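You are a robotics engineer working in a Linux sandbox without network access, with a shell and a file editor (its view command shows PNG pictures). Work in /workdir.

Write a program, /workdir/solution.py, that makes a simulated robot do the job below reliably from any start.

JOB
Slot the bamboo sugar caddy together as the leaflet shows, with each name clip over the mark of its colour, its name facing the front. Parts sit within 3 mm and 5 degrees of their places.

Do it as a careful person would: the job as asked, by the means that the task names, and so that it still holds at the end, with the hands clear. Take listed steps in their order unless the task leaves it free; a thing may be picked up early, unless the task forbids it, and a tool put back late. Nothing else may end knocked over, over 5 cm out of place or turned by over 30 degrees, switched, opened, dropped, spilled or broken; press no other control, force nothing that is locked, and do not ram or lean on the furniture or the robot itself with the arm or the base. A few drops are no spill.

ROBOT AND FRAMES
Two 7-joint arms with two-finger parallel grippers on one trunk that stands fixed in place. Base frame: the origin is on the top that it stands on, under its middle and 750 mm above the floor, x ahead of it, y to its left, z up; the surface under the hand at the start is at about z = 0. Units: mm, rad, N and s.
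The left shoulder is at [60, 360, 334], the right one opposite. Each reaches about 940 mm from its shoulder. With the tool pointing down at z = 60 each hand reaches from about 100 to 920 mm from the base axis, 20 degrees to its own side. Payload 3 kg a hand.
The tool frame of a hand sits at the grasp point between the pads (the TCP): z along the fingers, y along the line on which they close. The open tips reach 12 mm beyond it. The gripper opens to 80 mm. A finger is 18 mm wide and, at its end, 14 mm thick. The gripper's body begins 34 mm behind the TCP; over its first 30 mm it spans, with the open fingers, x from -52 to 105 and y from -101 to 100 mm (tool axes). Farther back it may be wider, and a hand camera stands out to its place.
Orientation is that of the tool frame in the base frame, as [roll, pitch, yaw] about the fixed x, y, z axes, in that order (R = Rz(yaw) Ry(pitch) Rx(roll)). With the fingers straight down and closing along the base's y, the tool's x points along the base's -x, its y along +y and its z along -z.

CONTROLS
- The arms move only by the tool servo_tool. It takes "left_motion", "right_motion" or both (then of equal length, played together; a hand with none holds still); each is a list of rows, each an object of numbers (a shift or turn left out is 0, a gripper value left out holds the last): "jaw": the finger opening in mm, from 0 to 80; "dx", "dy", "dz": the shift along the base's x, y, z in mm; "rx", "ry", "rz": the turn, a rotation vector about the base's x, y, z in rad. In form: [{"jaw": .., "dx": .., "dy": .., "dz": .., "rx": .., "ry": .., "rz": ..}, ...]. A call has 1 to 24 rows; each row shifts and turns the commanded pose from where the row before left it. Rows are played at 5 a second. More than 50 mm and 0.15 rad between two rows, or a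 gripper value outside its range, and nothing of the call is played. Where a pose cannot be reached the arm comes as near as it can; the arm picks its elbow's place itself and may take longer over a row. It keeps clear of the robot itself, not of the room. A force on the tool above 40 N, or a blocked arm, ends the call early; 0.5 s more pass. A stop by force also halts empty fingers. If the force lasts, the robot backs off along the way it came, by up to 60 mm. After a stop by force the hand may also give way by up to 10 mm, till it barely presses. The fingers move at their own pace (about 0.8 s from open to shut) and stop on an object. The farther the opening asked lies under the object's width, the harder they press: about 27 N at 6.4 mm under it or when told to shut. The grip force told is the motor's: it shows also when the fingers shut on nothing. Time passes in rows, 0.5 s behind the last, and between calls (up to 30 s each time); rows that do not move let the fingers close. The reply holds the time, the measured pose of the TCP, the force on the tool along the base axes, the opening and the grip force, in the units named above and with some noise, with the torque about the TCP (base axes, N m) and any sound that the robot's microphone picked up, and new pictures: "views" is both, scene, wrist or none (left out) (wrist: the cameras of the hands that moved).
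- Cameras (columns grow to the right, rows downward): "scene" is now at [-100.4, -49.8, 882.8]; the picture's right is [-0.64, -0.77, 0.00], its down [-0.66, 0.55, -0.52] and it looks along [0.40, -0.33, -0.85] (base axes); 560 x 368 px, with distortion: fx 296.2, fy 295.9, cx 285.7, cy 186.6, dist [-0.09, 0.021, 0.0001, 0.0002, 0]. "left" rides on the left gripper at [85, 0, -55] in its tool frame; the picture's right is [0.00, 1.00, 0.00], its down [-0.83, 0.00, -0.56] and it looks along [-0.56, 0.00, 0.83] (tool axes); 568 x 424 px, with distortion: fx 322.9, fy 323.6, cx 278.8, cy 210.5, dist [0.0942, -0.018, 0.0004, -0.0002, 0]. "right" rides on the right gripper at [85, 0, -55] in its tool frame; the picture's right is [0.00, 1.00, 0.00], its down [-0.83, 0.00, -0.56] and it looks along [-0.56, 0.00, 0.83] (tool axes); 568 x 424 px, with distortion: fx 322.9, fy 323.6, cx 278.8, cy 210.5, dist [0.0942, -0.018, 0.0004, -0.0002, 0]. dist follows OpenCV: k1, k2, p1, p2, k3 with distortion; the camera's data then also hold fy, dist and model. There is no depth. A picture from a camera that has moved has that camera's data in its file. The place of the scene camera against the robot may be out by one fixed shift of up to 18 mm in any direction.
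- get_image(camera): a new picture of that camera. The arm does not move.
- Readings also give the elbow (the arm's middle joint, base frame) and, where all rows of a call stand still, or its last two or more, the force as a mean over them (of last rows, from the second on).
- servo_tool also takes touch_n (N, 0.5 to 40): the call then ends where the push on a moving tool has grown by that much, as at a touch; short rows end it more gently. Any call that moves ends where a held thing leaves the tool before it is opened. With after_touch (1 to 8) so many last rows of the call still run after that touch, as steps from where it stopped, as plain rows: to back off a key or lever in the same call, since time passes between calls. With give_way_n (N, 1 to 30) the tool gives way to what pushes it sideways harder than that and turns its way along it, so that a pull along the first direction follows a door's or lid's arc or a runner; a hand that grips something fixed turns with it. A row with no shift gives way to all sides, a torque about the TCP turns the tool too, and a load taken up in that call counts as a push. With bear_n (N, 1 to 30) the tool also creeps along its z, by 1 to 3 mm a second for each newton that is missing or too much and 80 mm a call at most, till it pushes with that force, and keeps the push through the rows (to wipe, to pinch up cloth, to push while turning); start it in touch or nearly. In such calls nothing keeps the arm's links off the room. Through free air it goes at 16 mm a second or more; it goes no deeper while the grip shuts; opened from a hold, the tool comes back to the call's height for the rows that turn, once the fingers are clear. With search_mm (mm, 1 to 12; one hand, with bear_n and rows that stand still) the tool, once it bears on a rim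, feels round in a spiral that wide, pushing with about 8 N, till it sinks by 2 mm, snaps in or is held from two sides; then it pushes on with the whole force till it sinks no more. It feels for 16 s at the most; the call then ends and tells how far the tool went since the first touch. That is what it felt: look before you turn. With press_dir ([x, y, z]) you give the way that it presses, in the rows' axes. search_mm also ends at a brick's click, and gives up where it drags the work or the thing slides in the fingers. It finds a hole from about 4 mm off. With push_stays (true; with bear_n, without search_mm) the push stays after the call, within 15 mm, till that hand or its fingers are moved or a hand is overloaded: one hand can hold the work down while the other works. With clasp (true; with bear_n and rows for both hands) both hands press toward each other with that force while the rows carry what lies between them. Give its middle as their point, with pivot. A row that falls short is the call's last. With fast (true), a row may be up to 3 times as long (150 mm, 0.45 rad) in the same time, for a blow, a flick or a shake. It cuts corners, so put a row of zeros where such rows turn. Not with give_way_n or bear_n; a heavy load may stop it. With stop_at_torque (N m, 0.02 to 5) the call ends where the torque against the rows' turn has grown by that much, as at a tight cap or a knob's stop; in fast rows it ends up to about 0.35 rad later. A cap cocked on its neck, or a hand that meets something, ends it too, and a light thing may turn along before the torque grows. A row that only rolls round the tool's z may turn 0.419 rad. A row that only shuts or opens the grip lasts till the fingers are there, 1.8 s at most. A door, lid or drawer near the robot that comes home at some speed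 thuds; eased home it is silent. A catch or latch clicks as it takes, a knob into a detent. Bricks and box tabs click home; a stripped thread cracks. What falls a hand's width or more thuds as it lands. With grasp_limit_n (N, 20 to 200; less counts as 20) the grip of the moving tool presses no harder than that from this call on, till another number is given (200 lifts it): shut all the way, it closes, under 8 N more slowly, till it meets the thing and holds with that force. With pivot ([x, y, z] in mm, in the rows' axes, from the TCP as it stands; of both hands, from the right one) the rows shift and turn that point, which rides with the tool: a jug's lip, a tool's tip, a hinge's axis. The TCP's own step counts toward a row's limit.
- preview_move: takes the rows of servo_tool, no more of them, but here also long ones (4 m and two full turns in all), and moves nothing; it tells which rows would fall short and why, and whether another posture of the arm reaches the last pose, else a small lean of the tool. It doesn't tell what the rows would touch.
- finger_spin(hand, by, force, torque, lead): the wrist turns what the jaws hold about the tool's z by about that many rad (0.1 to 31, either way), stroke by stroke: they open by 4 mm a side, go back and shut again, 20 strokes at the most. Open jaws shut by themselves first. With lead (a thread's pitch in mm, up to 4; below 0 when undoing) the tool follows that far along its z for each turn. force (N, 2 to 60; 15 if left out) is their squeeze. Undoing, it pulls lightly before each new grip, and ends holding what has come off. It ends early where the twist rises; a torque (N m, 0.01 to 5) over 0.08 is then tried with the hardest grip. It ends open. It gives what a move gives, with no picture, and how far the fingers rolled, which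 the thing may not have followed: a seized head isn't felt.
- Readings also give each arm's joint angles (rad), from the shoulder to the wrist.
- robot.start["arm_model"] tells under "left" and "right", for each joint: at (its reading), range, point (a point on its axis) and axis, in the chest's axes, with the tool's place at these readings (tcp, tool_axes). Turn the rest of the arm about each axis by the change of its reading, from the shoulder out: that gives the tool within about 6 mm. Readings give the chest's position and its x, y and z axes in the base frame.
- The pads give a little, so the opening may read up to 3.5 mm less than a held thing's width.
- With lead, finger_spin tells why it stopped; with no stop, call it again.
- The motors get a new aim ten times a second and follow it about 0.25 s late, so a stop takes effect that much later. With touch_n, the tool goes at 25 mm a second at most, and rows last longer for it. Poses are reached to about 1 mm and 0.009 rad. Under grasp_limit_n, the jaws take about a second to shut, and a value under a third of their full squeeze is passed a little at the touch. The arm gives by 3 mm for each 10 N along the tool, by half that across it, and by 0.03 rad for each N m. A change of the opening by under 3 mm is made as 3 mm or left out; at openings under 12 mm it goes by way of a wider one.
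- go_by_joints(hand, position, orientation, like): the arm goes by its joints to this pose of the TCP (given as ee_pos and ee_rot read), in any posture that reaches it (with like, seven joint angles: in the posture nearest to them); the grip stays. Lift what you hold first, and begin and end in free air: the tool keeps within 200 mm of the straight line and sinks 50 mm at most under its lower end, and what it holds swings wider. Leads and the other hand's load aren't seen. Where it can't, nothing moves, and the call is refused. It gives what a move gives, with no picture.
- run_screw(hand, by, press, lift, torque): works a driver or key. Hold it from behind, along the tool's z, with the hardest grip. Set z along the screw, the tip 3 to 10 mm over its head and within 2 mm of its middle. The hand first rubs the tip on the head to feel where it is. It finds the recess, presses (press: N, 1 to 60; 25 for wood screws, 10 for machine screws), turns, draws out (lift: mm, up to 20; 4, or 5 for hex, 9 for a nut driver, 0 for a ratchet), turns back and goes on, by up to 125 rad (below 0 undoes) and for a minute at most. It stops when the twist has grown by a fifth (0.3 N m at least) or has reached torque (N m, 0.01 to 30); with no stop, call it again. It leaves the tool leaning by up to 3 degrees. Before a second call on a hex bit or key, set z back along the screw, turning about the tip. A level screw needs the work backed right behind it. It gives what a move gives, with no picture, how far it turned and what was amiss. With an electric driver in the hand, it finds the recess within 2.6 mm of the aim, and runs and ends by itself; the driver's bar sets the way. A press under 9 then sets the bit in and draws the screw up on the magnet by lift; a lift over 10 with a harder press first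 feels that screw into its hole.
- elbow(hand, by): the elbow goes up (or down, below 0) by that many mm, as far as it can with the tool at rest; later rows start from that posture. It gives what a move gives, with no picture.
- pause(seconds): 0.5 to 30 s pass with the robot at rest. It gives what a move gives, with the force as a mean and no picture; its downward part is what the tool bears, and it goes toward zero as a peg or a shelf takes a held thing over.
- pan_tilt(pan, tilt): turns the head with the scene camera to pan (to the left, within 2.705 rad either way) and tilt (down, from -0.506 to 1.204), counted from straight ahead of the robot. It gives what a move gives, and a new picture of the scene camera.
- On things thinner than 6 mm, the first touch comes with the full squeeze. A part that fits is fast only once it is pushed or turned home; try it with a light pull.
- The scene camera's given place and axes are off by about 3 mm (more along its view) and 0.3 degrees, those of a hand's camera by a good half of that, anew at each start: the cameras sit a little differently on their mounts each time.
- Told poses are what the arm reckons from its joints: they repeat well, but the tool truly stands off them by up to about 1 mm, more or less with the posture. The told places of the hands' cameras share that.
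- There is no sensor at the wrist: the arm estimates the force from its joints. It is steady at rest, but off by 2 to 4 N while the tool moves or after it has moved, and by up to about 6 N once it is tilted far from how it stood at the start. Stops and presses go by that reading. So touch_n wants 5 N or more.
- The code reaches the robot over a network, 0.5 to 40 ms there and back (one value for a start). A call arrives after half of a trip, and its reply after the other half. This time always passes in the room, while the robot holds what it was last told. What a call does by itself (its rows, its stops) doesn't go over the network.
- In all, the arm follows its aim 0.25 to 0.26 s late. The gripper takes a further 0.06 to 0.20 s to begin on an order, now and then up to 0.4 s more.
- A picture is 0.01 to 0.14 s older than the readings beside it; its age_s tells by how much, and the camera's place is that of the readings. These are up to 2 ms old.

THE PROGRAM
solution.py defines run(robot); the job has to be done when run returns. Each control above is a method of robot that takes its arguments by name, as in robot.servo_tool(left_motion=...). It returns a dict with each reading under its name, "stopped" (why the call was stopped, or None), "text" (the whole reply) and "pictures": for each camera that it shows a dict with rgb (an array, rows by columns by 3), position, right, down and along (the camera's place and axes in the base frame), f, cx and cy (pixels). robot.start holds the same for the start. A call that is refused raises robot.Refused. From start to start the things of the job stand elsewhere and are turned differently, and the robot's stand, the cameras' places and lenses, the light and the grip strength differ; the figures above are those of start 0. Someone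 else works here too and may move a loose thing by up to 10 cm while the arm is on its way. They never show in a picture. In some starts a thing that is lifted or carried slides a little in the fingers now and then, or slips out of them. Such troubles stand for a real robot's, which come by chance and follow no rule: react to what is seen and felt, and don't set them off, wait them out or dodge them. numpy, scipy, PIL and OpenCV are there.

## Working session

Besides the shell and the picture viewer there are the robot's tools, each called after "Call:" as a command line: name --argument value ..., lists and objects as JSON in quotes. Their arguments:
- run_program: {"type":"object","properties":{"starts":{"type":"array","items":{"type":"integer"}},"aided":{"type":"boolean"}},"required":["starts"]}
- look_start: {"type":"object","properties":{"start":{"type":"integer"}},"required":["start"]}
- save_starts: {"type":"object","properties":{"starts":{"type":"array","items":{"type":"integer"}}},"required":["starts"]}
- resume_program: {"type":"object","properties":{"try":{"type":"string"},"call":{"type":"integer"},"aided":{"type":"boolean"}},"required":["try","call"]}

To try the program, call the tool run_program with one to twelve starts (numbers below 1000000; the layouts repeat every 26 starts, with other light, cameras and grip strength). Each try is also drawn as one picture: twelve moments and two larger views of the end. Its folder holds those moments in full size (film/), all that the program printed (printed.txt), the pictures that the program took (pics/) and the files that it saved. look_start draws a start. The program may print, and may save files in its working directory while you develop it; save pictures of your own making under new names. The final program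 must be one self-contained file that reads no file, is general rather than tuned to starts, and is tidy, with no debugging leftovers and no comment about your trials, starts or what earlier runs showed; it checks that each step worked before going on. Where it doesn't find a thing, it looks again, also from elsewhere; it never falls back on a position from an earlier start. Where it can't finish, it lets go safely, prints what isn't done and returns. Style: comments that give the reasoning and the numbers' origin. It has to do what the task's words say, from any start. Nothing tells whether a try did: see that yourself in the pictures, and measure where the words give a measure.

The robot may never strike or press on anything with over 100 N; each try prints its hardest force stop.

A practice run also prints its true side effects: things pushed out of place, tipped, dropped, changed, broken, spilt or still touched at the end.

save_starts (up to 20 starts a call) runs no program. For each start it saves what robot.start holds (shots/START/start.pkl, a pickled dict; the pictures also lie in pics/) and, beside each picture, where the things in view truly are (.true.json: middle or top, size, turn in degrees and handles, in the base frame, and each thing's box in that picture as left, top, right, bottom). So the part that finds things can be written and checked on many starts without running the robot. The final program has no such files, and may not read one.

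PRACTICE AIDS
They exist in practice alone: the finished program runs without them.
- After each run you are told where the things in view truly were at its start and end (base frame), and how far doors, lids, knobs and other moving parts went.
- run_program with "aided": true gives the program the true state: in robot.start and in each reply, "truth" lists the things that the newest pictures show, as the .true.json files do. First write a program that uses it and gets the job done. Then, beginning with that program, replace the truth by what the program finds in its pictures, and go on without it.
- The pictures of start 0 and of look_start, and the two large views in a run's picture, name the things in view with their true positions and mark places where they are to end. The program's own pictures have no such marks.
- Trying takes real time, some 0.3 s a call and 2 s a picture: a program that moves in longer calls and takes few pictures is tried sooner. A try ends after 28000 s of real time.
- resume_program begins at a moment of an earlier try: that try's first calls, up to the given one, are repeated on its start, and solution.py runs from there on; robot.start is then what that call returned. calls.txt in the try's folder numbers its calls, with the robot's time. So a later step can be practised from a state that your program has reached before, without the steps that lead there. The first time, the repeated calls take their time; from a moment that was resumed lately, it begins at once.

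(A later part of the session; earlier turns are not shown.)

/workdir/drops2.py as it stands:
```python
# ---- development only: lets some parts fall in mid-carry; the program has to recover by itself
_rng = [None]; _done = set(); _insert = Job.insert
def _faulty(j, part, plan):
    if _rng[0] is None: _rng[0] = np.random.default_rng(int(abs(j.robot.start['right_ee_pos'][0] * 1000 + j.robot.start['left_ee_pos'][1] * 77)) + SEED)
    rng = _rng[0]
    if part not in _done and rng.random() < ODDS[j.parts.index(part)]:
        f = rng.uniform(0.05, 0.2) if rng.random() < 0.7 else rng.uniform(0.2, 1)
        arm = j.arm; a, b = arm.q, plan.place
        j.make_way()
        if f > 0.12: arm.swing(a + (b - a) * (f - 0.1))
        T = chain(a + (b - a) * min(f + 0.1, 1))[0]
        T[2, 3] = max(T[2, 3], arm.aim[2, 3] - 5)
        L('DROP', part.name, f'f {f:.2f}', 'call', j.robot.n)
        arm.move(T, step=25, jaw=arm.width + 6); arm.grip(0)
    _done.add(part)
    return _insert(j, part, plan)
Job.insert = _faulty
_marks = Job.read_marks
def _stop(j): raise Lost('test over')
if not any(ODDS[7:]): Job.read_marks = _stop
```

```bash
cd /workdir && ls && wc -l src/*.py src_v6/*.py && cat build.py && cat mk.sh && cat devhook.py
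```

```text
__pycache__
build.py
devhook.py
drops.py
drops2.py
ev.sh
explib.py
faults.py
kin.py
lg.sh
margins.py
mk.sh
mont.py
ov.py
pics
replay.py
runs
shape_p.pkl
shapefit.py
shapefit2.py
shots
solution.py
src
src_v1
src_v2
src_v3
src_v4
src_v5
src_v6
src_wip1
src_wip2
start0
t1.py
t_agr.py
t_c.py
t_clip.py
t_d.py
t_dbg.py
t_drops.py
t_fetch.py
t_hunt.py
t_hunt2.py
t_own.py
t_plan.py
t_plan2.py
t_reach.py
t_s2.py
t_search.py
t_survey.py
t_track.py
t_watch.py
t_why.py
tab.py
vis.py
    22 src/p0_head.py
    61 src/p1_math.py
    91 src/p2_shape.py
   161 src/p3_view.py
    71 src/p4_kit.py
   234 src/p5_fit.py
   185 src/p6_reach.py
    80 src/p7_arm.py
   912 src/p8_job.py
    20 src_v6/p0_head.py
    49 src_v6/p1_math.py
    83 src_v6/p2_shape.py
   121 src_v6/p3_view.py
    70 src_v6/p4_kit.py
   174 src_v6/p5_fit.py
   186 src_v6/p6_reach.py
    79 src_v6/p7_arm.py
   666 src_v6/p8_job.py
  3265 total
import glob,sys
parts=[open(f).read().strip('\n') for f in sorted(glob.glob('/workdir/src/p*.py'))]
src='\n\n\n'.join(parts)+'\n'
if len(sys.argv)>1 and sys.argv[1]=='dev': src+='\n\n'+open('/workdir/devhook.py').read()
open('/workdir/solution.py','w').write(src)
#!/bin/bash
# mk.sh SEED "ODDS"
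python3 build.py dev; echo "SEED=$1; ODDS=$2" >> solution.py; cat drops2.py >> solution.py
# ---- development logging
import time, pickle, functools, sys, re, traceback
np.set_printoptions(precision=1, suppress=True, linewidth=200)
_J = [None]; _N = [0]; _LOG = open('log.txt', 'w')
def L(*a):
    print(re.sub(r'(?<=\S) +', ' ', ' '.join(map(str, a))).replace('[ ', '[').replace('-0. ', '0. '), file=_LOG); _LOG.flush()
def d6(A, B):
    v = apart(A, B); return np.r_[v[:3], np.degrees(v[3:])]
def _in(*names):
    f = sys._getframe()
    while f:
        if f.f_code.co_name in names: return True
        f = f.f_back
def _wrap(cls, name, after, before=None):
    f = getattr(cls, name)
    @functools.wraps(f)
    def g(self, *a, **k):
        t0 = time.process_time(); b = before(self, *a, **k) if before else None
        r = f(self, *a, **k); after(self, r, b, time.process_time() - t0, *a, **k); return r
    setattr(cls, name, g)
class _R:
    def __init__(s, r): s._r = r; s.n = 0; s.t = 0; s.truth = []; s.F = s.M = None
    def __getattr__(s, n):
        f = getattr(s._r, n)
        if n in ('start', 'Refused'): return f
        def g(**k):
            s.n += 1
            try: r = f(**k)
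            except s._r.Refused as e:
                L('   REFUSED', n, e); raise
            s.t = r.get('t', s.t)
            if 'right_contact_force' in r: s.F = np.array(r['right_contact_force']); s.M = r['right_moment']; s.FL = r['left_contact_force']
            if r.get('truth'): s.truth = r['truth']
            snd = [l for l in r.get('text', '').split('\n') if 'sound' in l.lower() or 'heard' in l.lower()]
            if snd: L('   SOUND', snd, 'call', s.n)
            if r.get('stopped'): L('   STOP', 'touch' if 'as much as' in r['stopped'] else r['stopped'][:110], 'call', s.n)
            return r
        return g
def _overlay(v, name):
    sc = _J[0].scene; s = 1.5
    im = cv2.resize(np.clip(v.rgb * 220 / np.percentile(v.rgb, 98), 0, 255).astype(np.uint8), None, fx=s, fy=s, interpolation=cv2.INTER_CUBIC)
    if sc.things:
        for _, E, o in sc.sightings([v], sc.things):
            miss, w = v.misses(E, 3)
            for u, m, ww in zip(v.project(E[:, 0]), miss, w):
                cv2.circle(im, tuple(np.round(((u + .5) * s - .5) * 8).astype(int)), 6, (0, 255, 0) if ww * np.exp(-.5 * m ** 2) > .4 else (255, 0, 0), -1, cv2.LINE_AA, 3)
    cv2.imwrite(f'{name}.jpg', im[..., ::-1])
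def _truth(t):
    c = apply(t.T, (t.shape.points.min(0) + t.shape.points.max(0)) / 2)
    m = [x for x in _J[0].robot.truth if x['name'].split()[-1] in t.name.split() and (t.name.split()[-1] not in ('wall', 'holder') or x['name'] == t.name)]
    if not m: return ''
    x = min(m, key=lambda x: norm(x['centre'] - c))
    return f"T {(x['centre'] - c) @ t.T[:3, :3]} tilt {x['tilt']}/{math.degrees(math.asin(t.T[2, 0])):.1f}"
def _key(t):
    j = _J[0]; al = [j.base, j.wall_holder, j.fin_holder, j.rail, j.arm.hand] + j.parts + [j.lookout.hand]
    return None if t is None else next(i for i, o in enumerate(al) if o is t)
def _view(self, v, b, dt, *a):
    _N[0] += 1; v.n = _N[0]; j = _J[0]
    v.state = dict(rgb=v.rgb.astype(np.uint8), told=v.told, f=v.f, centre=v.centre, dist=v.dist, side=self.side, call=j.robot.n, rear=j.rear,
                   arms=[(x.hand.T, x.width, x.camera.at, x.aim, x.q) for x in (j.arm, j.lookout)], seats=[p.seats for p in j.parts], 
                   things=[(_key(t), _key(t.on), t.at) for t in j.scene.things], truth=j.robot.truth)
    pickle.dump(v.state, open(f'v{v.n:03d}.pkl', 'wb'))
    L(f' view {v.n} {self.side} call {j.robot.n} t {j.robot.t}')
_wrap(Arm, 'view', _view)
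def _move(s, r, b, dt, *Ts, **k):
    T = Ts[-1]
    if s.side == 'right' or _in('pass_on'): L('  move', s.side[0], T[:3, 3], k.get('touch_n', ''), 'err', s.hand.T[:3, 3] - T[:3, 3], np.degrees(apart(T, s.hand.T)[3:]), 'F', *((s.robot.F, s.robot.M) if s.side == 'right' else (s.robot.FL,)), 'w', s.width)
_wrap(Arm, 'move', _move)
_wrap(Arm, 'swing', lambda s, r, b, dt, q, *a: L('  swing', s.side, s.hand.T[:3, 3], np.round(q, 2).tolist(), 'dq', round(np.abs(q - s.q).max(), 2), 'w', s.width))
_wrap(Arm, 'grip', lambda s, r, b, dt, w: L('  grip', s.side[0], w, s.width, 'F', s.robot.F))
def _fit(s, r, b, dt, views, free, *a, things=None):
    if _in('search', 'track', 'settle'): return
    for t, at in zip(free, b):
        if t.shape is None:
            h, c = s.support(views, things or s.things)
            L('   fit', t.name, apart(np.eye(4), t.at) * (1, 1, 1, 1e3, 1e3, 1e3), f'{h / max(c, 1):.2f} of {c}'); continue
        sup = ' '.join(f'{h / max(c, 1):.2f}of{c}' for h, c in (s.support([v], s.riders(t)) for v in (views if len(views) < 3 else views[:1])))
        L('   fit', t.name, d6(at, t.at), sup, *((f'agr {s.agreement(views, t):.2f}', t.T[:3, 3], round(heading(t.T), 1)) if t.on is None else ()), _truth(t))
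    for v in views: _overlay(v, f'o{v.n:03d}')
_wrap(Scene, 'fit', _fit, lambda s, views, free, *a, **k: [t.at for t in free])
def _snap(s, r, b, dt, views, t, *a):
    if not _in('search', 'track', 'settle') and norm(d6(b, t.at)) > 0.05: L('   snap', t.name, d6(b, t.at))
_wrap(Scene, 'snap', _snap, lambda s, views, t, *a, **k: t.at)
_wrap(Scene, 'search', lambda s, r, b, dt, views, t, *a: L('   search', t.name, t.T[:3, 3], round(heading(t.T), 1), round(s.share(views, t), 2), f'{dt:.1f}s'))
def _track(s, r, b, dt, views, t, *a, **k):
    L('   track', t.name, d6(b, t.at), f'{r:.2f}', [round(float(s.share([v], t)), 2) for v in views], _truth(t), f'off {min(norm(apply(t.at, t.rim) - apply(st, t.rim), axis=1).max() for st in t.seats):.1f}' if t.on is _J[0].base else '')
    for v in views: _overlay(v, f'o{v.n:03d}')
_wrap(Scene, 'track', _track, lambda s, views, t, *a, **k: t.at)
for _n in ('shunt', 'rearrange', 'let_go', 'seek', 'inspect', 'refind', 'put_back', 'hunt', 'fetch', 'drag', 'regrip', 'pass_on'): _wrap(Job, _n, lambda *a, **k: None, (lambda n: lambda s, *a: L('== ' + n, *[x for x in a if isinstance(x, float)]))(_n))
_wrap(Job, 'plan', lambda s, p, b, dt, part, *a: L('== plan none', part.name) if p.grip is None else L('== plan', part.name, f'cost {p.cost:.1f} fuss {p.grip.fuss:.1f} short {p.short}', p.grip.at[:3, 3], 'lean', round(math.degrees(math.asin(p.grip.at[2, 0]))), f'w {p.grip.width} {dt:.1f}s'))
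def _hunt(s, r, b, dt, views, t, *a):
    L('   HUNT', t.name, f'{s.share(views, t):.2f}', apply(t.T, t.bounds.mean(0)), f'tilt {math.degrees(math.acos(np.clip(t.T[2, 2], -1, 1))):.0f}', _truth(t), f'{dt:.0f}s')
    for v in views: _overlay(v, f'o{v.n:03d}')
_wrap(Scene, 'hunt', _hunt)
_wrap(Job, 'plan_fetch', lambda s, r, b, dt, p: L('== plan_fetch', *((r[0].width, round(r[0].fuss), r[0].at[:3, 3], r[0].at[:3, 2]) if r[0] else ['none']), f'{dt:.0f}s'))
_wrap(Job, 'plan_meeting', lambda s, r, b, dt, *a: L('== plan_meeting', r[1].at[:3, 3], r[1].at[:3, 2], f'{dt:.0f}s'))
_wrap(Job, 'read_marks', lambda s, r, b, dt: L('   clips', [(round(heading(c.at)), int(c.seats[0][1, 3])) for c in s.clips]))
_wrap(Job, 'patch', lambda s, r, b, dt, *a: L('   patch', np.median(r, 0), round(float(np.subtract(*np.percentile(r.min(1) / r.max(1), (92, 25)))), 2)))
_wrap(Job, 'enter', lambda s, r, b, dt, *a: L('  ENTER', r))
_wrap(Job, '__init__', lambda s, r, b, dt, robot: _J.__setitem__(0, s))
_wrap(Trouble, '__init__', lambda s, r, b, dt, *a: L('  TROUBLE', *a))
def _restore(j, s):
    al = [j.base, j.wall_holder, j.fin_holder, j.rail, j.arm.hand] + j.parts + [j.lookout.hand]; j.scene.things = []
    for k, on, at in s['things']:
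        t = al[k]; t.on = None if on is None else al[on]; t.at = at; j.scene.things.append(t)
    for x, (T, w, cam, aim, q) in zip((j.arm, j.lookout), s['arms']): x.hand.at, x.width, x.camera.at, x.aim, x.q = T, w, cam, aim, q
    for p, seats in zip(j.parts, s['seats']): p.seats = seats
    j.rear = s['rear']
_run = run
def run(robot):
    try: _run(_R(robot))
    finally:
        j = _J[0]; print('calls', j.robot.n, 't', j.robot.t, 'cpu', round(time.process_time()))
```

```bash
cd /workdir && cat src/p8_job.py
```

```text
# ---------------------------------------------------------------- the job

Grip = collections.namedtuple("Grip", "fuss at width")   # `at`: the TCP in the part's frame
Plan = collections.namedtuple("Plan", "cost grip seat short pick place")

EYE = np.array([85.0, 0, -55])    # the hand camera in the tool's axes
EYE_DIP = 55.7                    # with the fingers down it looks down by this many degrees
SPREAD = 10                       # the jaws open this much wider than a part

MEETING = (450, 50, 380)          # where a part goes from hand to hand: over the counter, and high above its things
ASIDE = np.array([0, -300.0, 0])  # how far from there the right hand has room to turn; the left one's place is mirrored
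BACK = flat(0, 0, -60)            # where a hand waits before it takes a part from the other, in its own axes

TOLERANCE = 3.0                   # the job allows a part to sit this many mm off its place
SEEN = 0.45                       # of the edge points of a thing that is there, more than this lie on edges

IN_SLOT = (2, 0.7, 1, 0.01, 0.005, 0.005)      # the play of a part in its holder or seat
STANDING = (2, 0.7, 0.05, 0.01, 1e-4, 0.005)   # the same, with its height taken as known
IN_JAWS = (0.01, 1.5, 0.01, 1e-4, 1e-4, 0.015)  # how the shutting jaws shift and turn it
IN_HAND = (1.5, 1, 2, 0.003, 0.03, 0.01)        # how it may have slid between the pads
ASKEW = (3, 3, 3, 0.03, 0.03, 0.03)             # how far off it may be after a fall or in a makeshift grip


def tint(rgb):
    """A colour's direction away from grey: the same in light and in shade."""
    c = np.log(rgb) - np.log(rgb).mean()
    return c / (norm(c) + 0.1)


def tool_pose(x, z, turn, lean):
    return flat(x, 0, z, turn) @ pose(R=rot(1, math.radians(lean)) @ DOWN)


def camera_pose(target, distance, bearing, dip, roll=0, up=0):
    """The tool's pose that has the target `up` degrees above the middle of its camera's picture."""
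    sight = rot(2, math.radians(bearing)) @ rot(1, math.radians(dip))
    R = sight @ rot(0, math.radians(roll)) @ rot(1, math.radians(up - EYE_DIP)) @ DOWN
    return pose(target - distance * sight[:, 0] - R @ EYE, R)


def face_grips(top, xs, depths, width=PLATE):
    """Grips by the two faces, at xs along the part and with the TCP at the depths under its top.

    Off the middle the part's own weight may turn it between the pads, and a shallow grip forgives
    less sliding, so both count as fuss. A lean about the closing line helps the arm's reach.
    """
    return [Grip((x / 20) ** 2 + 0.5 * (depths[0] - deep) + (lean / 20) ** 2,
                 tool_pose(side * x, top - deep, turn, lean), width)
            for lean in (0, 8, -8, 16, -16, 24, -24, 32, 40) for x in xs for side in ((1, -1) if x else (1,))
            for deep in depths for turn in (0, 180)]


def end_grips(clear):
    """Grips of a clip by its ends, the tips `clear` mm above the rail; a clip stands only 5 mm above it."""
    return [Grip(15 + (lean / 20) ** 2, tool_pose(0, clear + 2.5 * math.tan(math.radians(abs(lean))), turn, lean)
                 @ flat(0, 0, -TIP), 40.0) for lean in (0, 10, -10, 18, -18, 25, -25) for turn in (90, -90)]


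def rim_grips(shape):
    """Makeshift grips of a plate by its faces, from every direction that the plate itself leaves open."""
    (x0, _, z0), (x1, _, z1) = shape.bounds + [[8], [-8]]
    slab, grips = shape.slabs[0], []
    for spot in grid(np.eye(4), np.linspace(x0, x1, 9), [0], np.linspace(z0, z1, int((z1 - z0) / 20) + 3)):
        if slab.hides(np.eye(4), spot + (0, 50, 0), np.array([spot - (0, 50, 0)]))[0]:
            fuss = 10 + (norm(spot - shape.bounds.mean(0)) / 50) ** 2
            grips += [Grip(fuss, tool_pose(*spot[::2], turn, lean), PLATE)
                      for lean in range(0, 360, 20) for turn in (0, 180)]
    return [grip for grip in grips if gap(grip.at, HOUSING, shape.points) > 8]


def cross_grips(spans, leans=(0, 10, 20, 30)):
    """Makeshift grips of a plate that lies flat, across the spans (x, lower z, upper z) from either face.

    The tips reach the plate's middle plane. Leaning, they hold it only with their corners.
    """
    return [Grip(12 + (x / 50) ** 2 + (lean / 15) ** 2,
                 pose((x, 0, (z0 + z1) / 2), rot(0, side * math.pi / 2)) @ tool_pose(0, 0, turn, way * lean)
                 @ flat(9 * math.tan(math.radians(way * lean)), 0, -TIP), z1 - z0)
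            for x, z0, z1 in spans for lean in leans for way in ((1, -1) if lean else (1,))
            for side in (1, -1) for turn in (0, 180)]


def wall_grips(height):
    """Across a wall between its slots or, if the jaws are too narrow for that, with a tip's corner in a slot."""
    if height < 80:
        return cross_grips([(side * x, 0, height) for x in (29, 87, 104) for side in (1, -1)])
    return cross_grips([(0, height / 2, height)], [45])


class Part(Thing):
    """A part of the kit. It first meets the caddy `entry` above its seat; from `drop` above
    the seat down it is guided so well that it may be let go and slides home by its weight."""

    def __init__(self, name, shape, holder, home, grips, across, entry, drop, seats=()):
        super().__init__(name, shape, holder, home)
        self.holder, self.home = holder, home
        self.grips, self.entry, self.drop, self.seats = grips, entry, drop, seats
        self.makeshifts = across + rim_grips(shape) if across else []
        self.bounds = shape.bounds
        self.rim = grid(np.eye(4), np.linspace(*self.bounds[:, 0], 9), [0], self.bounds[:, 2])
        self.grip = None       # the grip with which it was last taken to be fitted
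        self.awkward = False   # whether it is held with a makeshift grip
        self.last = None       # where (x, y) it was missed, or last seen after a fall
        self.views = []        # the pictures in which it was seen there


class Moved(Trouble):
    """The base, a holder or the rail is not where it was."""

    def __init__(self, stand):
        super().__init__(f"the {stand.name} is not where it was")
        self.stand = stand


class Unreachable(Trouble):
    """No posture of the arm will do."""


class Lost(Exception):
    """A step cannot be done, and trying again would not help."""


class Job:
    def __init__(self, robot):
        self.robot, self.scene = robot, Scene()
        self.arm, self.lookout = Arm(robot, "right"), Arm(robot, "left")
        self.base = Thing("caddy base", base_shape())
        self.fin_holder = Thing("fin holder", Shape(block(150, 190, 18)))
        self.wall_holder = Thing("wall holder", Shape(block(270, 274, 18)))
        self.rail = Thing("clip rail", Shape(block(270, 40, 7), Slab(box(-135, 135, 7, 40), PLATE)))
        # Homes are the holders' slots, measured like the shapes. A fin first meets the caddy with its tabs,
        # a wall and the sign at the top of the sides there, and a clip with its long leg.
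        self.fins = [Part(f"fin {i + 1}", fin_shape(), self.fin_holder, flat(0, y, 18), face_grips(75, [0], [8]),
                          cross_grips([(0, 0, 75), (82, 0, 50)]), entry=11, drop=4, seats=[flat(0, place, FLOOR)])
                     for i, (y, place) in enumerate(zip((65, 0, -65), FIN_PLACES[::-1]))]
        self.walls = [Part(f"{name} cross wall", wall_shape(height), self.wall_holder, flat(x, 0, 5, 90),
                           face_grips(height, [0, 29, 43, 72, 87], [8, 3]), wall_grips(height),
                           entry, drop, seats=[flat(place, 0, FLOOR, deg) for deg in (90, -90)])
                      for name, height, entry, drop, x, place in (("high", 100, 135, 40, -115, -82),
                                                                  ("middle", 75, 78, 32, -35, 0),
                                                                  ("low", 50, 50, 28, 115, 82))]
        self.sign = Part("header sign", sign_shape(), self.wall_holder, flat(45, 0, 5, 90),
                         face_grips(54, [0, 30, 60, 85], [10, 3]), cross_grips([(x, 0, 54) for x in range(-100, 101, 25)]),
                         entry=34, drop=8, seats=[flat(-82, 0, 117, deg) for deg in (90, -90)])
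        self.clips = [Part("name clip", clip_shape(), self.rail, flat(x, 0, 40),
                           face_grips(5, [0], [8, 4, 0], 11.5) + end_grips(0.7), [], entry=24, drop=10)
                      for x in (-105, -35, 35, 105)]
        self.parts = [*self.fins, *self.walls, self.sign, *self.clips]
        self.vouched = []     # stands that were thought to have moved in this step, but had not
        self.posted = False   # whether the left camera stands over the work
        self.rear = -140.0    # the elbow keeps ahead of this x: behind the robot are a wall and a window
        self.vantages = itertools.cycle([(0, 0), (50, 70), (-40, -60)])   # a failed survey is redone from elsewhere

    # ------------------------------------------------------------ getting about

    def obstacles(self, but=None):
        """Points on all that stands on the board: the upper edges, and a curtain down from them."""
        edges = [placed(t.shape.edges, t.T) for t in self.scene.things
                 if t is not but and t.on not in (self.arm.hand, self.lookout.hand)]
        tops = [rows[rows[:, 2:, 2].max(1) > 0.3, 0] for rows in edges]
        if not tops:
            return np.array([[0.0, 0, 0]])
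        points = np.concatenate([np.concatenate(tops) - (0, 0, down) for down in range(0, 180, 8)])
        return points[points[:, 2] > 0]

    def load(self, arm=None):
        return next((p for p in self.parts if p.on is (arm or self.arm).hand), None)

    def feel(self):
        """Makes sure that the fingers still have their part, if any, between them."""
        for arm in (self.arm, self.lookout):
            part = self.load(arm)
            if part and arm.width < 2:
                part.last = apply(part.T, part.bounds.mean(0))[:2]
                part.on, part.at, part.sure, part.awkward = part.holder, part.home, False, False
                raise Trouble("it has slipped from the fingers")

    def bulk(self):
        return Bulk(self.arm.width, self.load())

    def rise(self):
        """Lifts the right hand till it and its load are 25 mm above the highest thing on the board."""
        lack = self.obstacles()[:, 2].max() + 25 - apply(self.arm.aim, self.bulk().points)[:, 2].min()
        through = lack < 3 or self.arm.move(raised(self.arm.aim, lack), step=30)
        self.feel()
        if not through:
            raise Trouble("the hand was stopped on its way up")

    def make_way(self):
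        """Moves the left hand up and over to its own side, out of the right arm's way."""
        T, self.posted = self.lookout.aim, False
        if T[1, 3] < 250:
            up = pose((*T[:2, 3], max(T[2, 3], 370)), T[:3, :3])
            self.lookout.move(up, pose((540, 260, 370), T[:3, :3]))
        if self.lookout.hand.T[1, 3] < 150:
            raise Trouble("the left hand cannot make way")

    def travel(self, q):
        self.make_way()
        for stop in route(self.arm.q, q, self.bulk(), self.obstacles()[::3], self.rear):
            self.arm.swing(stop)
        self.arm.rest()

    def look(self, target, distance, dips, bearings, sights=None):
        """A picture of the target from the easiest of the given directions (degrees), earlier ones preferred.

        Above all, nothing should hide the points `sights`.
        """
        points, options = self.obstacles()[::3], []
        for (i, dip), (j, bearing), back in itertools.product(enumerate(dips), enumerate(bearings), (0, 100)):
            T = camera_pose(target, distance + back, bearing, dip)
            Q = postures(T)
            if len(Q) and self.bulk().gap(T, points) > 35:
                cost = strain(Q, self.rear) + 0.2 * norm(Q - self.arm.q, axis=1)
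                hidden = 0 if sights is None else self.scene.hidden(apply(T, EYE), sights)
                options.append((cost.min() + i + 0.3 * j + back / 12 + 100 * hidden, Q[cost.argmin()]))
        if not options:
            raise Unreachable("there is no place to look from")
        self.travel(min(options, key=lambda o: o[0])[1])
        return self.arm.view()

    def look_down(self, x, y):
        return self.look((x, y, 0), 430, (88, 78, 68), (0, 90, -90, 45, -45, 135, -135))

    def look_at_front(self, sights=None):
        bearings = heading(self.base.T) + 180 + np.array([0, 15, -15, 30, -30, 50, -50])
        return self.look(apply(self.base.T, np.array([FRONT, 0, 30])), 275, (54, 61, 68, 75), bearings, sights)

    def post_lookout(self, T):
        """Brings the left camera to where it sees the caddy and the face of a part at T.

        The hand that holds a plate sees it edge on, and so cannot tell how it has slid between the pads.
        """
        target, busy, options = self.base.T[:3, 3] + (0, 0, 130), skeleton(self.arm.q), []
        for bearing, distance, roll in itertools.product(range(205, 270, 15), (470, 550), (0, 30, 60, 90)):
            Q = postures(MIRROR @ camera_pose(target, distance, bearing, 29, roll, 8) @ MIRROR)
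            if len(Q):
                cost = strain(Q, self.rear) + 0.2 * norm(Q - self.lookout.q, axis=1)
                q = Q[cost.argmin()]
                room = norm(skeleton(q)[:, None] * (1, -1, 1) - busy, axis=2).min() - 140
                askew = math.cos(math.radians(bearing - heading(T)))
                if room > 40:
                    options.append((cost.min() + 10 * askew ** 2 + distance / 50 + (max(90 - room, 0) / 15) ** 2, q))
        if options:
            self.lookout.swing(min(options, key=lambda o: o[0])[1])
            self.lookout.rest()
            self.posted = True

    # ------------------------------------------------------------ finding

    def survey(self):
        """Finds base, holders and rail in the right arm's work area, and trues the camera on them."""
        # Three pictures cover the area. A fourth, from farther out, shows what stands close behind the caddy.
        dx, dy = next(self.vantages)
        views = [self.look_down(x + dx, y + dy) for x, y in ((360, -190), (360, -460), (360, -730), (520, -460))]
        stands = (self.base, self.wall_holder, self.fin_holder, self.rail)
        self.scene.things, self.arm.camera.at = [], np.eye(4)
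        for stand in stands:
            self.scene.things += [stand] + [p for p in self.parts if p.on is stand]
            self.scene.search(views, stand, (380, -460), (250, 500))
        # The walls and the sign share one holder; their heights and lengths tell which stands in which slot.
        plates = [*self.walls, self.sign]
        self.scene.choose(views, plates, itertools.permutations(plate.home for plate in plates))
        for plate in plates:
            plate.home = plate.at
        # The holders stand on a board at the counter's front edge, 580 mm from its back.
        self.rear = (self.fin_holder.T[0, 3] + self.wall_holder.T[0, 3]) / 2 - 555
        # The close looks come from the other side, so the camera's error shifts things the other way in them.
< truncated lines 271-638 >
...t hangs."""
        part = self.load()
        if part and not part.awkward:
            with contextlib.suppress(Lost):
                self.insist(self.put_back, part, tries=3)
        for arm in (self.arm, self.lookout):
            if part := self.load(arm):
                arm.move(raised(arm.aim, -part.T[2, 3] - 100), step=5, touch_n=7)
                arm.grip(arm.width + SPREAD)
                part.hand_over(None)
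                arm.move(raised(arm.aim @ BACK, 60), step=15)

    # ------------------------------------------------------------ a part that has fallen

    @staticmethod
    def go_betweens(part, grip):
        """The left hand's grips that leave room for the right one, both with that grip and with the one for fitting."""
        hand, grips = Bulk(PLATE + SPREAD), [g for g in part.makeshifts if g.width == PLATE]
        for right in (grip, part.grip):
            points = apply(right.at, Bulk(right.width + SPREAD).points)
            # The hands point 45 degrees apart or more.
            grips = [g for g in grips if g.at[:3, 2] @ right.at[:3, 2] < 0.7 and hand.gap(g.at, points) > 6]
        return grips

    def surroundings(self, part):
        """Points on the things near a fallen part, points that fill the holders, and a height that clears them all."""
        others = self.obstacles(but=part)
        solid = [apply(stand.T, filled(stand.shape.bounds[None])) for stand in (self.fin_holder, self.wall_holder)]
        near = [points[norm(points[:, :2] - part.last, axis=1) < 350] for points in (others, np.concatenate(solid))]
        return *near, self.obstacles()[:, 2].max() + 25

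    def plan_fetch(self, part):
        """The easiest grip on a fallen part, the direction from which the hand comes, and the posture above that."""
        (others, solid, top), own = self.surroundings(part), apply(part.T, part.shape.points)
        floor, best = own[:, 2].min(), (40, None, None, None)
        for grip in sorted(part.grips + part.makeshifts, key=lambda g: g.fuss):
            tool, hand = part.T @ grip.at, Bulk(min(grip.width + SPREAD, 80))
            if grip.fuss >= best[0] or tool[2, 2] > -0.2 or gap(tool, HOUSING, own) < 6:
                continue
            # The fingers slide along the faces that they are to grip, as straight from above as these allow.
            way = np.array([0, 0, 1]) - tool[2, 1] * tool[:3, 1] - 0.2 * tool[:3, 2]
            way /= norm(way)
            above = pose(45 * way) @ tool
            body, tips = (apply(tool, points)[:, 2].min() for points in (filled(HOUSING), hand.points))
            if (body < BOARD + 4 or tips < floor - 1 or gap(tool, HOUSING, np.concatenate([others, solid])) < 4
                    or hand.gap(tool, others) < 0.5 or hand.gap(above, np.concatenate([others, own])) < 3):
                continue
            load = apply(inv(grip.at), part.rim)
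            (down, q), (up, _) = (column(T, (0, 0, top - floor), self.rear, load) for T in (above, tool))
            cost = grip.fuss + max(down, up) + max(2.5 - hand.gap(tool, others), 0)
            if cost < best[0] and (any(grip is g for g in part.grips) or self.go_betweens(part, grip)):
                best = (cost, grip, way, q)
        return best[1:]

    def ways_out(self, part):
        """Shifts that would give the hand more room at a fallen part, the most promising one first."""
        at, own, others, offers = part.at, apply(part.T, part.shape.points), self.surroundings(part)[0], []
        beside, leans = KDTree(others[others[:, 2] > own[:, 2].min() + 4]), abs(at[2, 1]) < 0.95
        for far, deg in itertools.product((20, 40, 65), (90, -90, 50, -50, 130, -130)):
            shift = far * flat(0, 0, 0, heading(at) + deg)[:3, 0]
            part.at = pose(shift) @ at
            # A plate that leans is worth dragging anyhow: it comes down flat. A finger needs 35 mm of room.
            room = min(beside.query(own + shift)[0].min(), 35)
            if room > 3 and (leans or self.plan_fetch(part)[0]):
                offers.append((far / 10 + norm(part.at[:2, 3] - part.holder.T[:2, 3]) / 10 - room, shift))
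        part.at = at
        return [shift for _, shift in sorted(offers, key=lambda offer: offer[0])]

    def drag(self, part):
        """Presses the shut fingers on a fallen plate, as near its middle as they can get, and drags it sideways."""
        arm, hand, (others, _, top) = self.arm, Bulk(0), self.surroundings(part)
        edges, presses = placed(part.shape.edges, part.T), []
        for spot, turn in itertools.product(edges[edges[:, 2:, 2].max(1) > 0.7, 0][::4], range(0, 360, 30)):
            tool = flat(*spot) @ tool_pose(0, TIP, turn, 0)
            if min(hand.gap(tool, others), hand.gap(raised(tool, 18), edges[:, 0])) > 4:
                cost, q = column(tool, (0, 0, top - spot[2]), self.rear, hand.load)
                if cost < 30:
                    presses.append((cost + norm(spot[:2] - part.last) / 10, tool, q))
        for shift, (_, tool, q) in itertools.product(self.ways_out(part), sorted(presses, key=lambda p: p[0])):
            if hand.gap(pose(shift) @ tool, others) > 4:
                self.travel(q)
                if arm.move(raised(tool, 25), step=25, jaw=0) and not arm.move(raised(tool, -10), step=3, touch_n=5):
                    arm.move(pose(shift) @ arm.aim, step=3, bear_n=6)
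                    arm.aim = arm.hand.T
                return
        raise Lost(f"the hand cannot get at the {part.name} where it has fallen")

    def fetch(self, part):
        """Picks up a part from where it has fallen."""
        arm, (grip, way, q), part.sure = self.arm, self.plan_fetch(part), False
        if not grip and part in self.clips:
            raise Lost("a clip has fallen over, and no grip takes it from there to its seat")
        if not grip:
            self.drag(part)
            raise Trouble("it lay where the fingers had no room")
        self.travel(q)
        if arm.move(pose(45 * way) @ part.T @ grip.at, step=25, jaw=grip.width + SPREAD):
            self.scene.fit([*part.views, arm.view()], {part: ASKEW}, (7, 5, 3, 2))
            tool = part.T @ grip.at
            arm.move(pose(20 * way) @ tool, tool, step=5, touch_n=7)
            if (arm.hand.T - tool)[:3, 3] @ way < 2:
                if grip.width > 20:   # across the part, the tips go on down to what it lies on
                    arm.move(pose(-5 * way) @ tool, step=1.5, touch_n=5)
                arm.grip(0)
                if abs(arm.width - grip.width) < 2.5:
                    part.hand_over(arm.hand)
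                    part.sure, part.awkward = True, all(grip is not g for g in part.grips)
                    arm.move(raised(arm.aim, 28), step=7)
                    return self.rise()
                arm.grip(grip.width + SPREAD)
            arm.move(pose(45 * way) @ tool, step=10)
        for grips in (part.grips, part.makeshifts):
            grips[:] = [g._replace(fuss=g.fuss + 5) if g is grip else g for g in grips]
        raise Trouble("the fingers get no hold of it")

    def plan_meeting(self, part, giver, taker, grips):
        """The part's pose at the meeting, the taker's grip, and the posture aside from which either arm comes."""
        def way_in(arm, tool, load):
            # Each hand points toward the other's side, so that the arms keep to their own, and stays high up.
            T = arm.mirror @ tool @ arm.mirror
            if T[1, 2] < 0.25 or apply(tool, Bulk(80).points)[:, 2].min() < 220:
                return math.inf, None
            return column(T, ASIDE, self.rear, apply(arm.mirror @ inv(tool) @ at, part.rim) if load else np.zeros((1, 3)))

        def parts_freely(leaving, tool, staying, other):
            """Whether the hand at `tool`, opened, can back off and move aside from the other one and the part."""
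            points = np.concatenate([apply(other, Bulk(staying).points), apply(at, filled(part.bounds[None]))])
            hand, aside = Bulk(80 if leaving > 20 else 30), np.sign(-tool[1, 2]) * np.array([0, 1, 0])
            return all(hand.gap(pose(s * aside) @ tool @ BACK, points) > 15 for s in range(0, 400, 25))

        hold, meetings, options = inv(part.at), [], []
        for R in Rotation.random(400, 0).as_matrix():
            at = pose(MEETING - R @ part.bounds.mean(0), R)
            meetings.append((*way_in(giver, at @ hold, True), at))
        for cost, q, at in sorted(meetings, key=lambda m: m[0])[:60]:
            for grip in sorted(grips, key=lambda g: g.fuss)[:30]:
                more, q_taker = way_in(taker, at @ grip.at @ BACK, True)
                options.append((grip.fuss + cost + more, cost + more, at, grip, q, q_taker))
        for _, cost, at, grip, q, q_taker in sorted(options, key=lambda o: o[0]):
            if (cost < 20 and parts_freely(grip.width, at @ grip.at, giver.width, at @ hold)
                    and parts_freely(giver.width, at @ hold, grip.width, at @ grip.at)):
                return at, grip, {giver: q, taker: q_taker}
        raise Lost(f"the hands cannot pass the {part.name} between them")

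    def pass_on(self, part, giver, taker, grips):
        """Passes a part from one hand to the other. Each turns on its own side and then comes straight across."""
        at, grip, aside = self.plan_meeting(part, giver, taker, grips)
        self.travel(aside[self.arm])
        self.lookout.swing(aside[self.lookout])
        try:
            giver.move(at @ inv(part.at))
            taker.move(at @ grip.at @ BACK, jaw=grip.width + 2 * SPREAD)
            self.feel()
            self.scene.fit([taker.view(giver)], {part: IN_JAWS}, (14, 9, 6, 4, 3))
            tool = part.T @ grip.at
            taker.move(tool @ flat(0, 0, -35), tool, step=5, touch_n=7)
            if norm(apart(tool, taker.hand.T)[:3]) < 3:
                taker.grip(0)
                if abs(taker.width - grip.width) < 2.5:
                    part.on, part.at = taker.hand, inv(grip.at)
            empty = giver if part.on is taker.hand else taker
            empty.grip(empty.width + 2 * SPREAD)
            empty.move(empty.aim @ BACK, step=10)
        finally:
            for arm in (giver, taker):
                arm.move(pose(apply(arm.mirror, ASIDE)) @ arm.aim)
        self.feel()
        if part.on is not taker.hand:
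            raise Trouble("the other hand gets no hold of it")

    def regrip(self, part):
        """Gets rid of a makeshift grip. One from above will do for the holder; else the left hand helps out."""
        if part is self.load() and part.at[2, 2] < -0.75 and self.plan(part, part.home).grip:
            self.put_back(part)
        else:
            if part is self.load():
                now = Grip(0, inv(part.at), self.arm.width)
                self.pass_on(part, self.arm, self.lookout, self.go_betweens(part, now))
            self.pass_on(part, self.lookout, self.arm, [part.grip])
        part.awkward = False

    # ------------------------------------------------------------ the whole job

    def insist(self, step, *arguments, tries=7):
        """Takes a step till it works out. Between the tries it finds again what someone has moved."""
        trouble, self.vouched = None, []
        for _ in range(tries):
            try:
                if trouble:
                    self.rise()
                if isinstance(trouble, Moved):
                    self.refind(trouble.stand)
                return step(*arguments)
            except Trouble as new:
                trouble = new
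        raise Lost(trouble)

    def fit_in(self, part, within=TOLERANCE):
        """Brings a part into its seat, from wherever it is, unless it is within so many mm of it."""
        if not part.sure:
            (self.seek if part.on else self.hunt)(part)
        if self.off(part) < within:
            return
        if part.on is None:
            self.fetch(part)
        if part.awkward:
            self.regrip(part)
        if part is self.load() and not self.plan(part).grip:
            self.put_back(part)
        plan = self.plan(part)
        if part.on is self.rail and plan.cost > 8:
            self.rearrange(part)
            plan = self.plan(part)
        if not plan.grip:
            raise Lost("the hand cannot reach it or its place")
        if part is not self.load():
            try:
                self.pick(part, plan)
            except Moved:
                raise
            except Trouble:
                # It may now sit askew on an end of its slot, so it is measured anew, and other grips get a chance.
                part.sure = False
                part.grips = [g._replace(fuss=g.fuss + 2) if g is plan.grip else g for g in part.grips]
                raise
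        self.insert(part, plan)
        self.check(part)

    def inspect(self, clips):
        """Measures the clips from the front, where a shift along the wall shows best."""
        view = self.look_at_front()
        self.follow(self.base, view)
        for clip in clips:
            clip.sure = self.scene.track([view], clip, IN_SLOT, (0,)) > SEEN

    def attempt(self, part, within=TOLERANCE):
        """Fits a part that others need not wait for. If that cannot be done, it frees the hands and says so."""
        try:
            self.insist(self.fit_in, part, within)
        except Lost as reason:
            print(f"The {part.name} is left out for now: {reason}")
            self.let_go()
            self.rise()
            return False
        return True

    def work(self):
        self.insist(self.survey)
        # The fins' order is free, so one that has fallen gets another turn once the others are out of its way.
        late = [fin for fin in self.fins if not self.attempt(fin)]
        # The leaflet's order. Each plate slots over those before it, so the job ends with one that fails.
        for part in [*late, *self.walls, self.sign]:
            self.insist(self.fit_in, part)
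        self.insist(self.read_marks)
        # The caddy's high back is what stands in the hand's way, so the clip farthest from it goes first.
        back = apply(self.base.T, np.array([-FRONT, 0, 0]))
        clips = sorted(self.clips, key=lambda c: -norm(c.T[:3, 3] - back))
        # Nothing stops a clip along its wall, so one that is seen to be 2 mm off is set again.
        for _ in range(3):
            clips = [clip for clip in clips if self.attempt(clip, 2)]
            self.insist(self.inspect, clips)
            if all(self.off(clip) < 2 for clip in clips):
                return


def run(robot):
    job = Job(robot)
    try:
        job.work()
    except (Trouble, Lost, robot.Refused) as reason:
        print(f"The job is broken off: {reason}")
        job.let_go()
        job.arm.move(raised(job.arm.aim, 50))
    undone = [part.name for part in job.parts if job.off(part) >= TOLERANCE]
    print(f"Not in place: {', '.join(undone)}." if undone else "All parts were seen in their places.")
```

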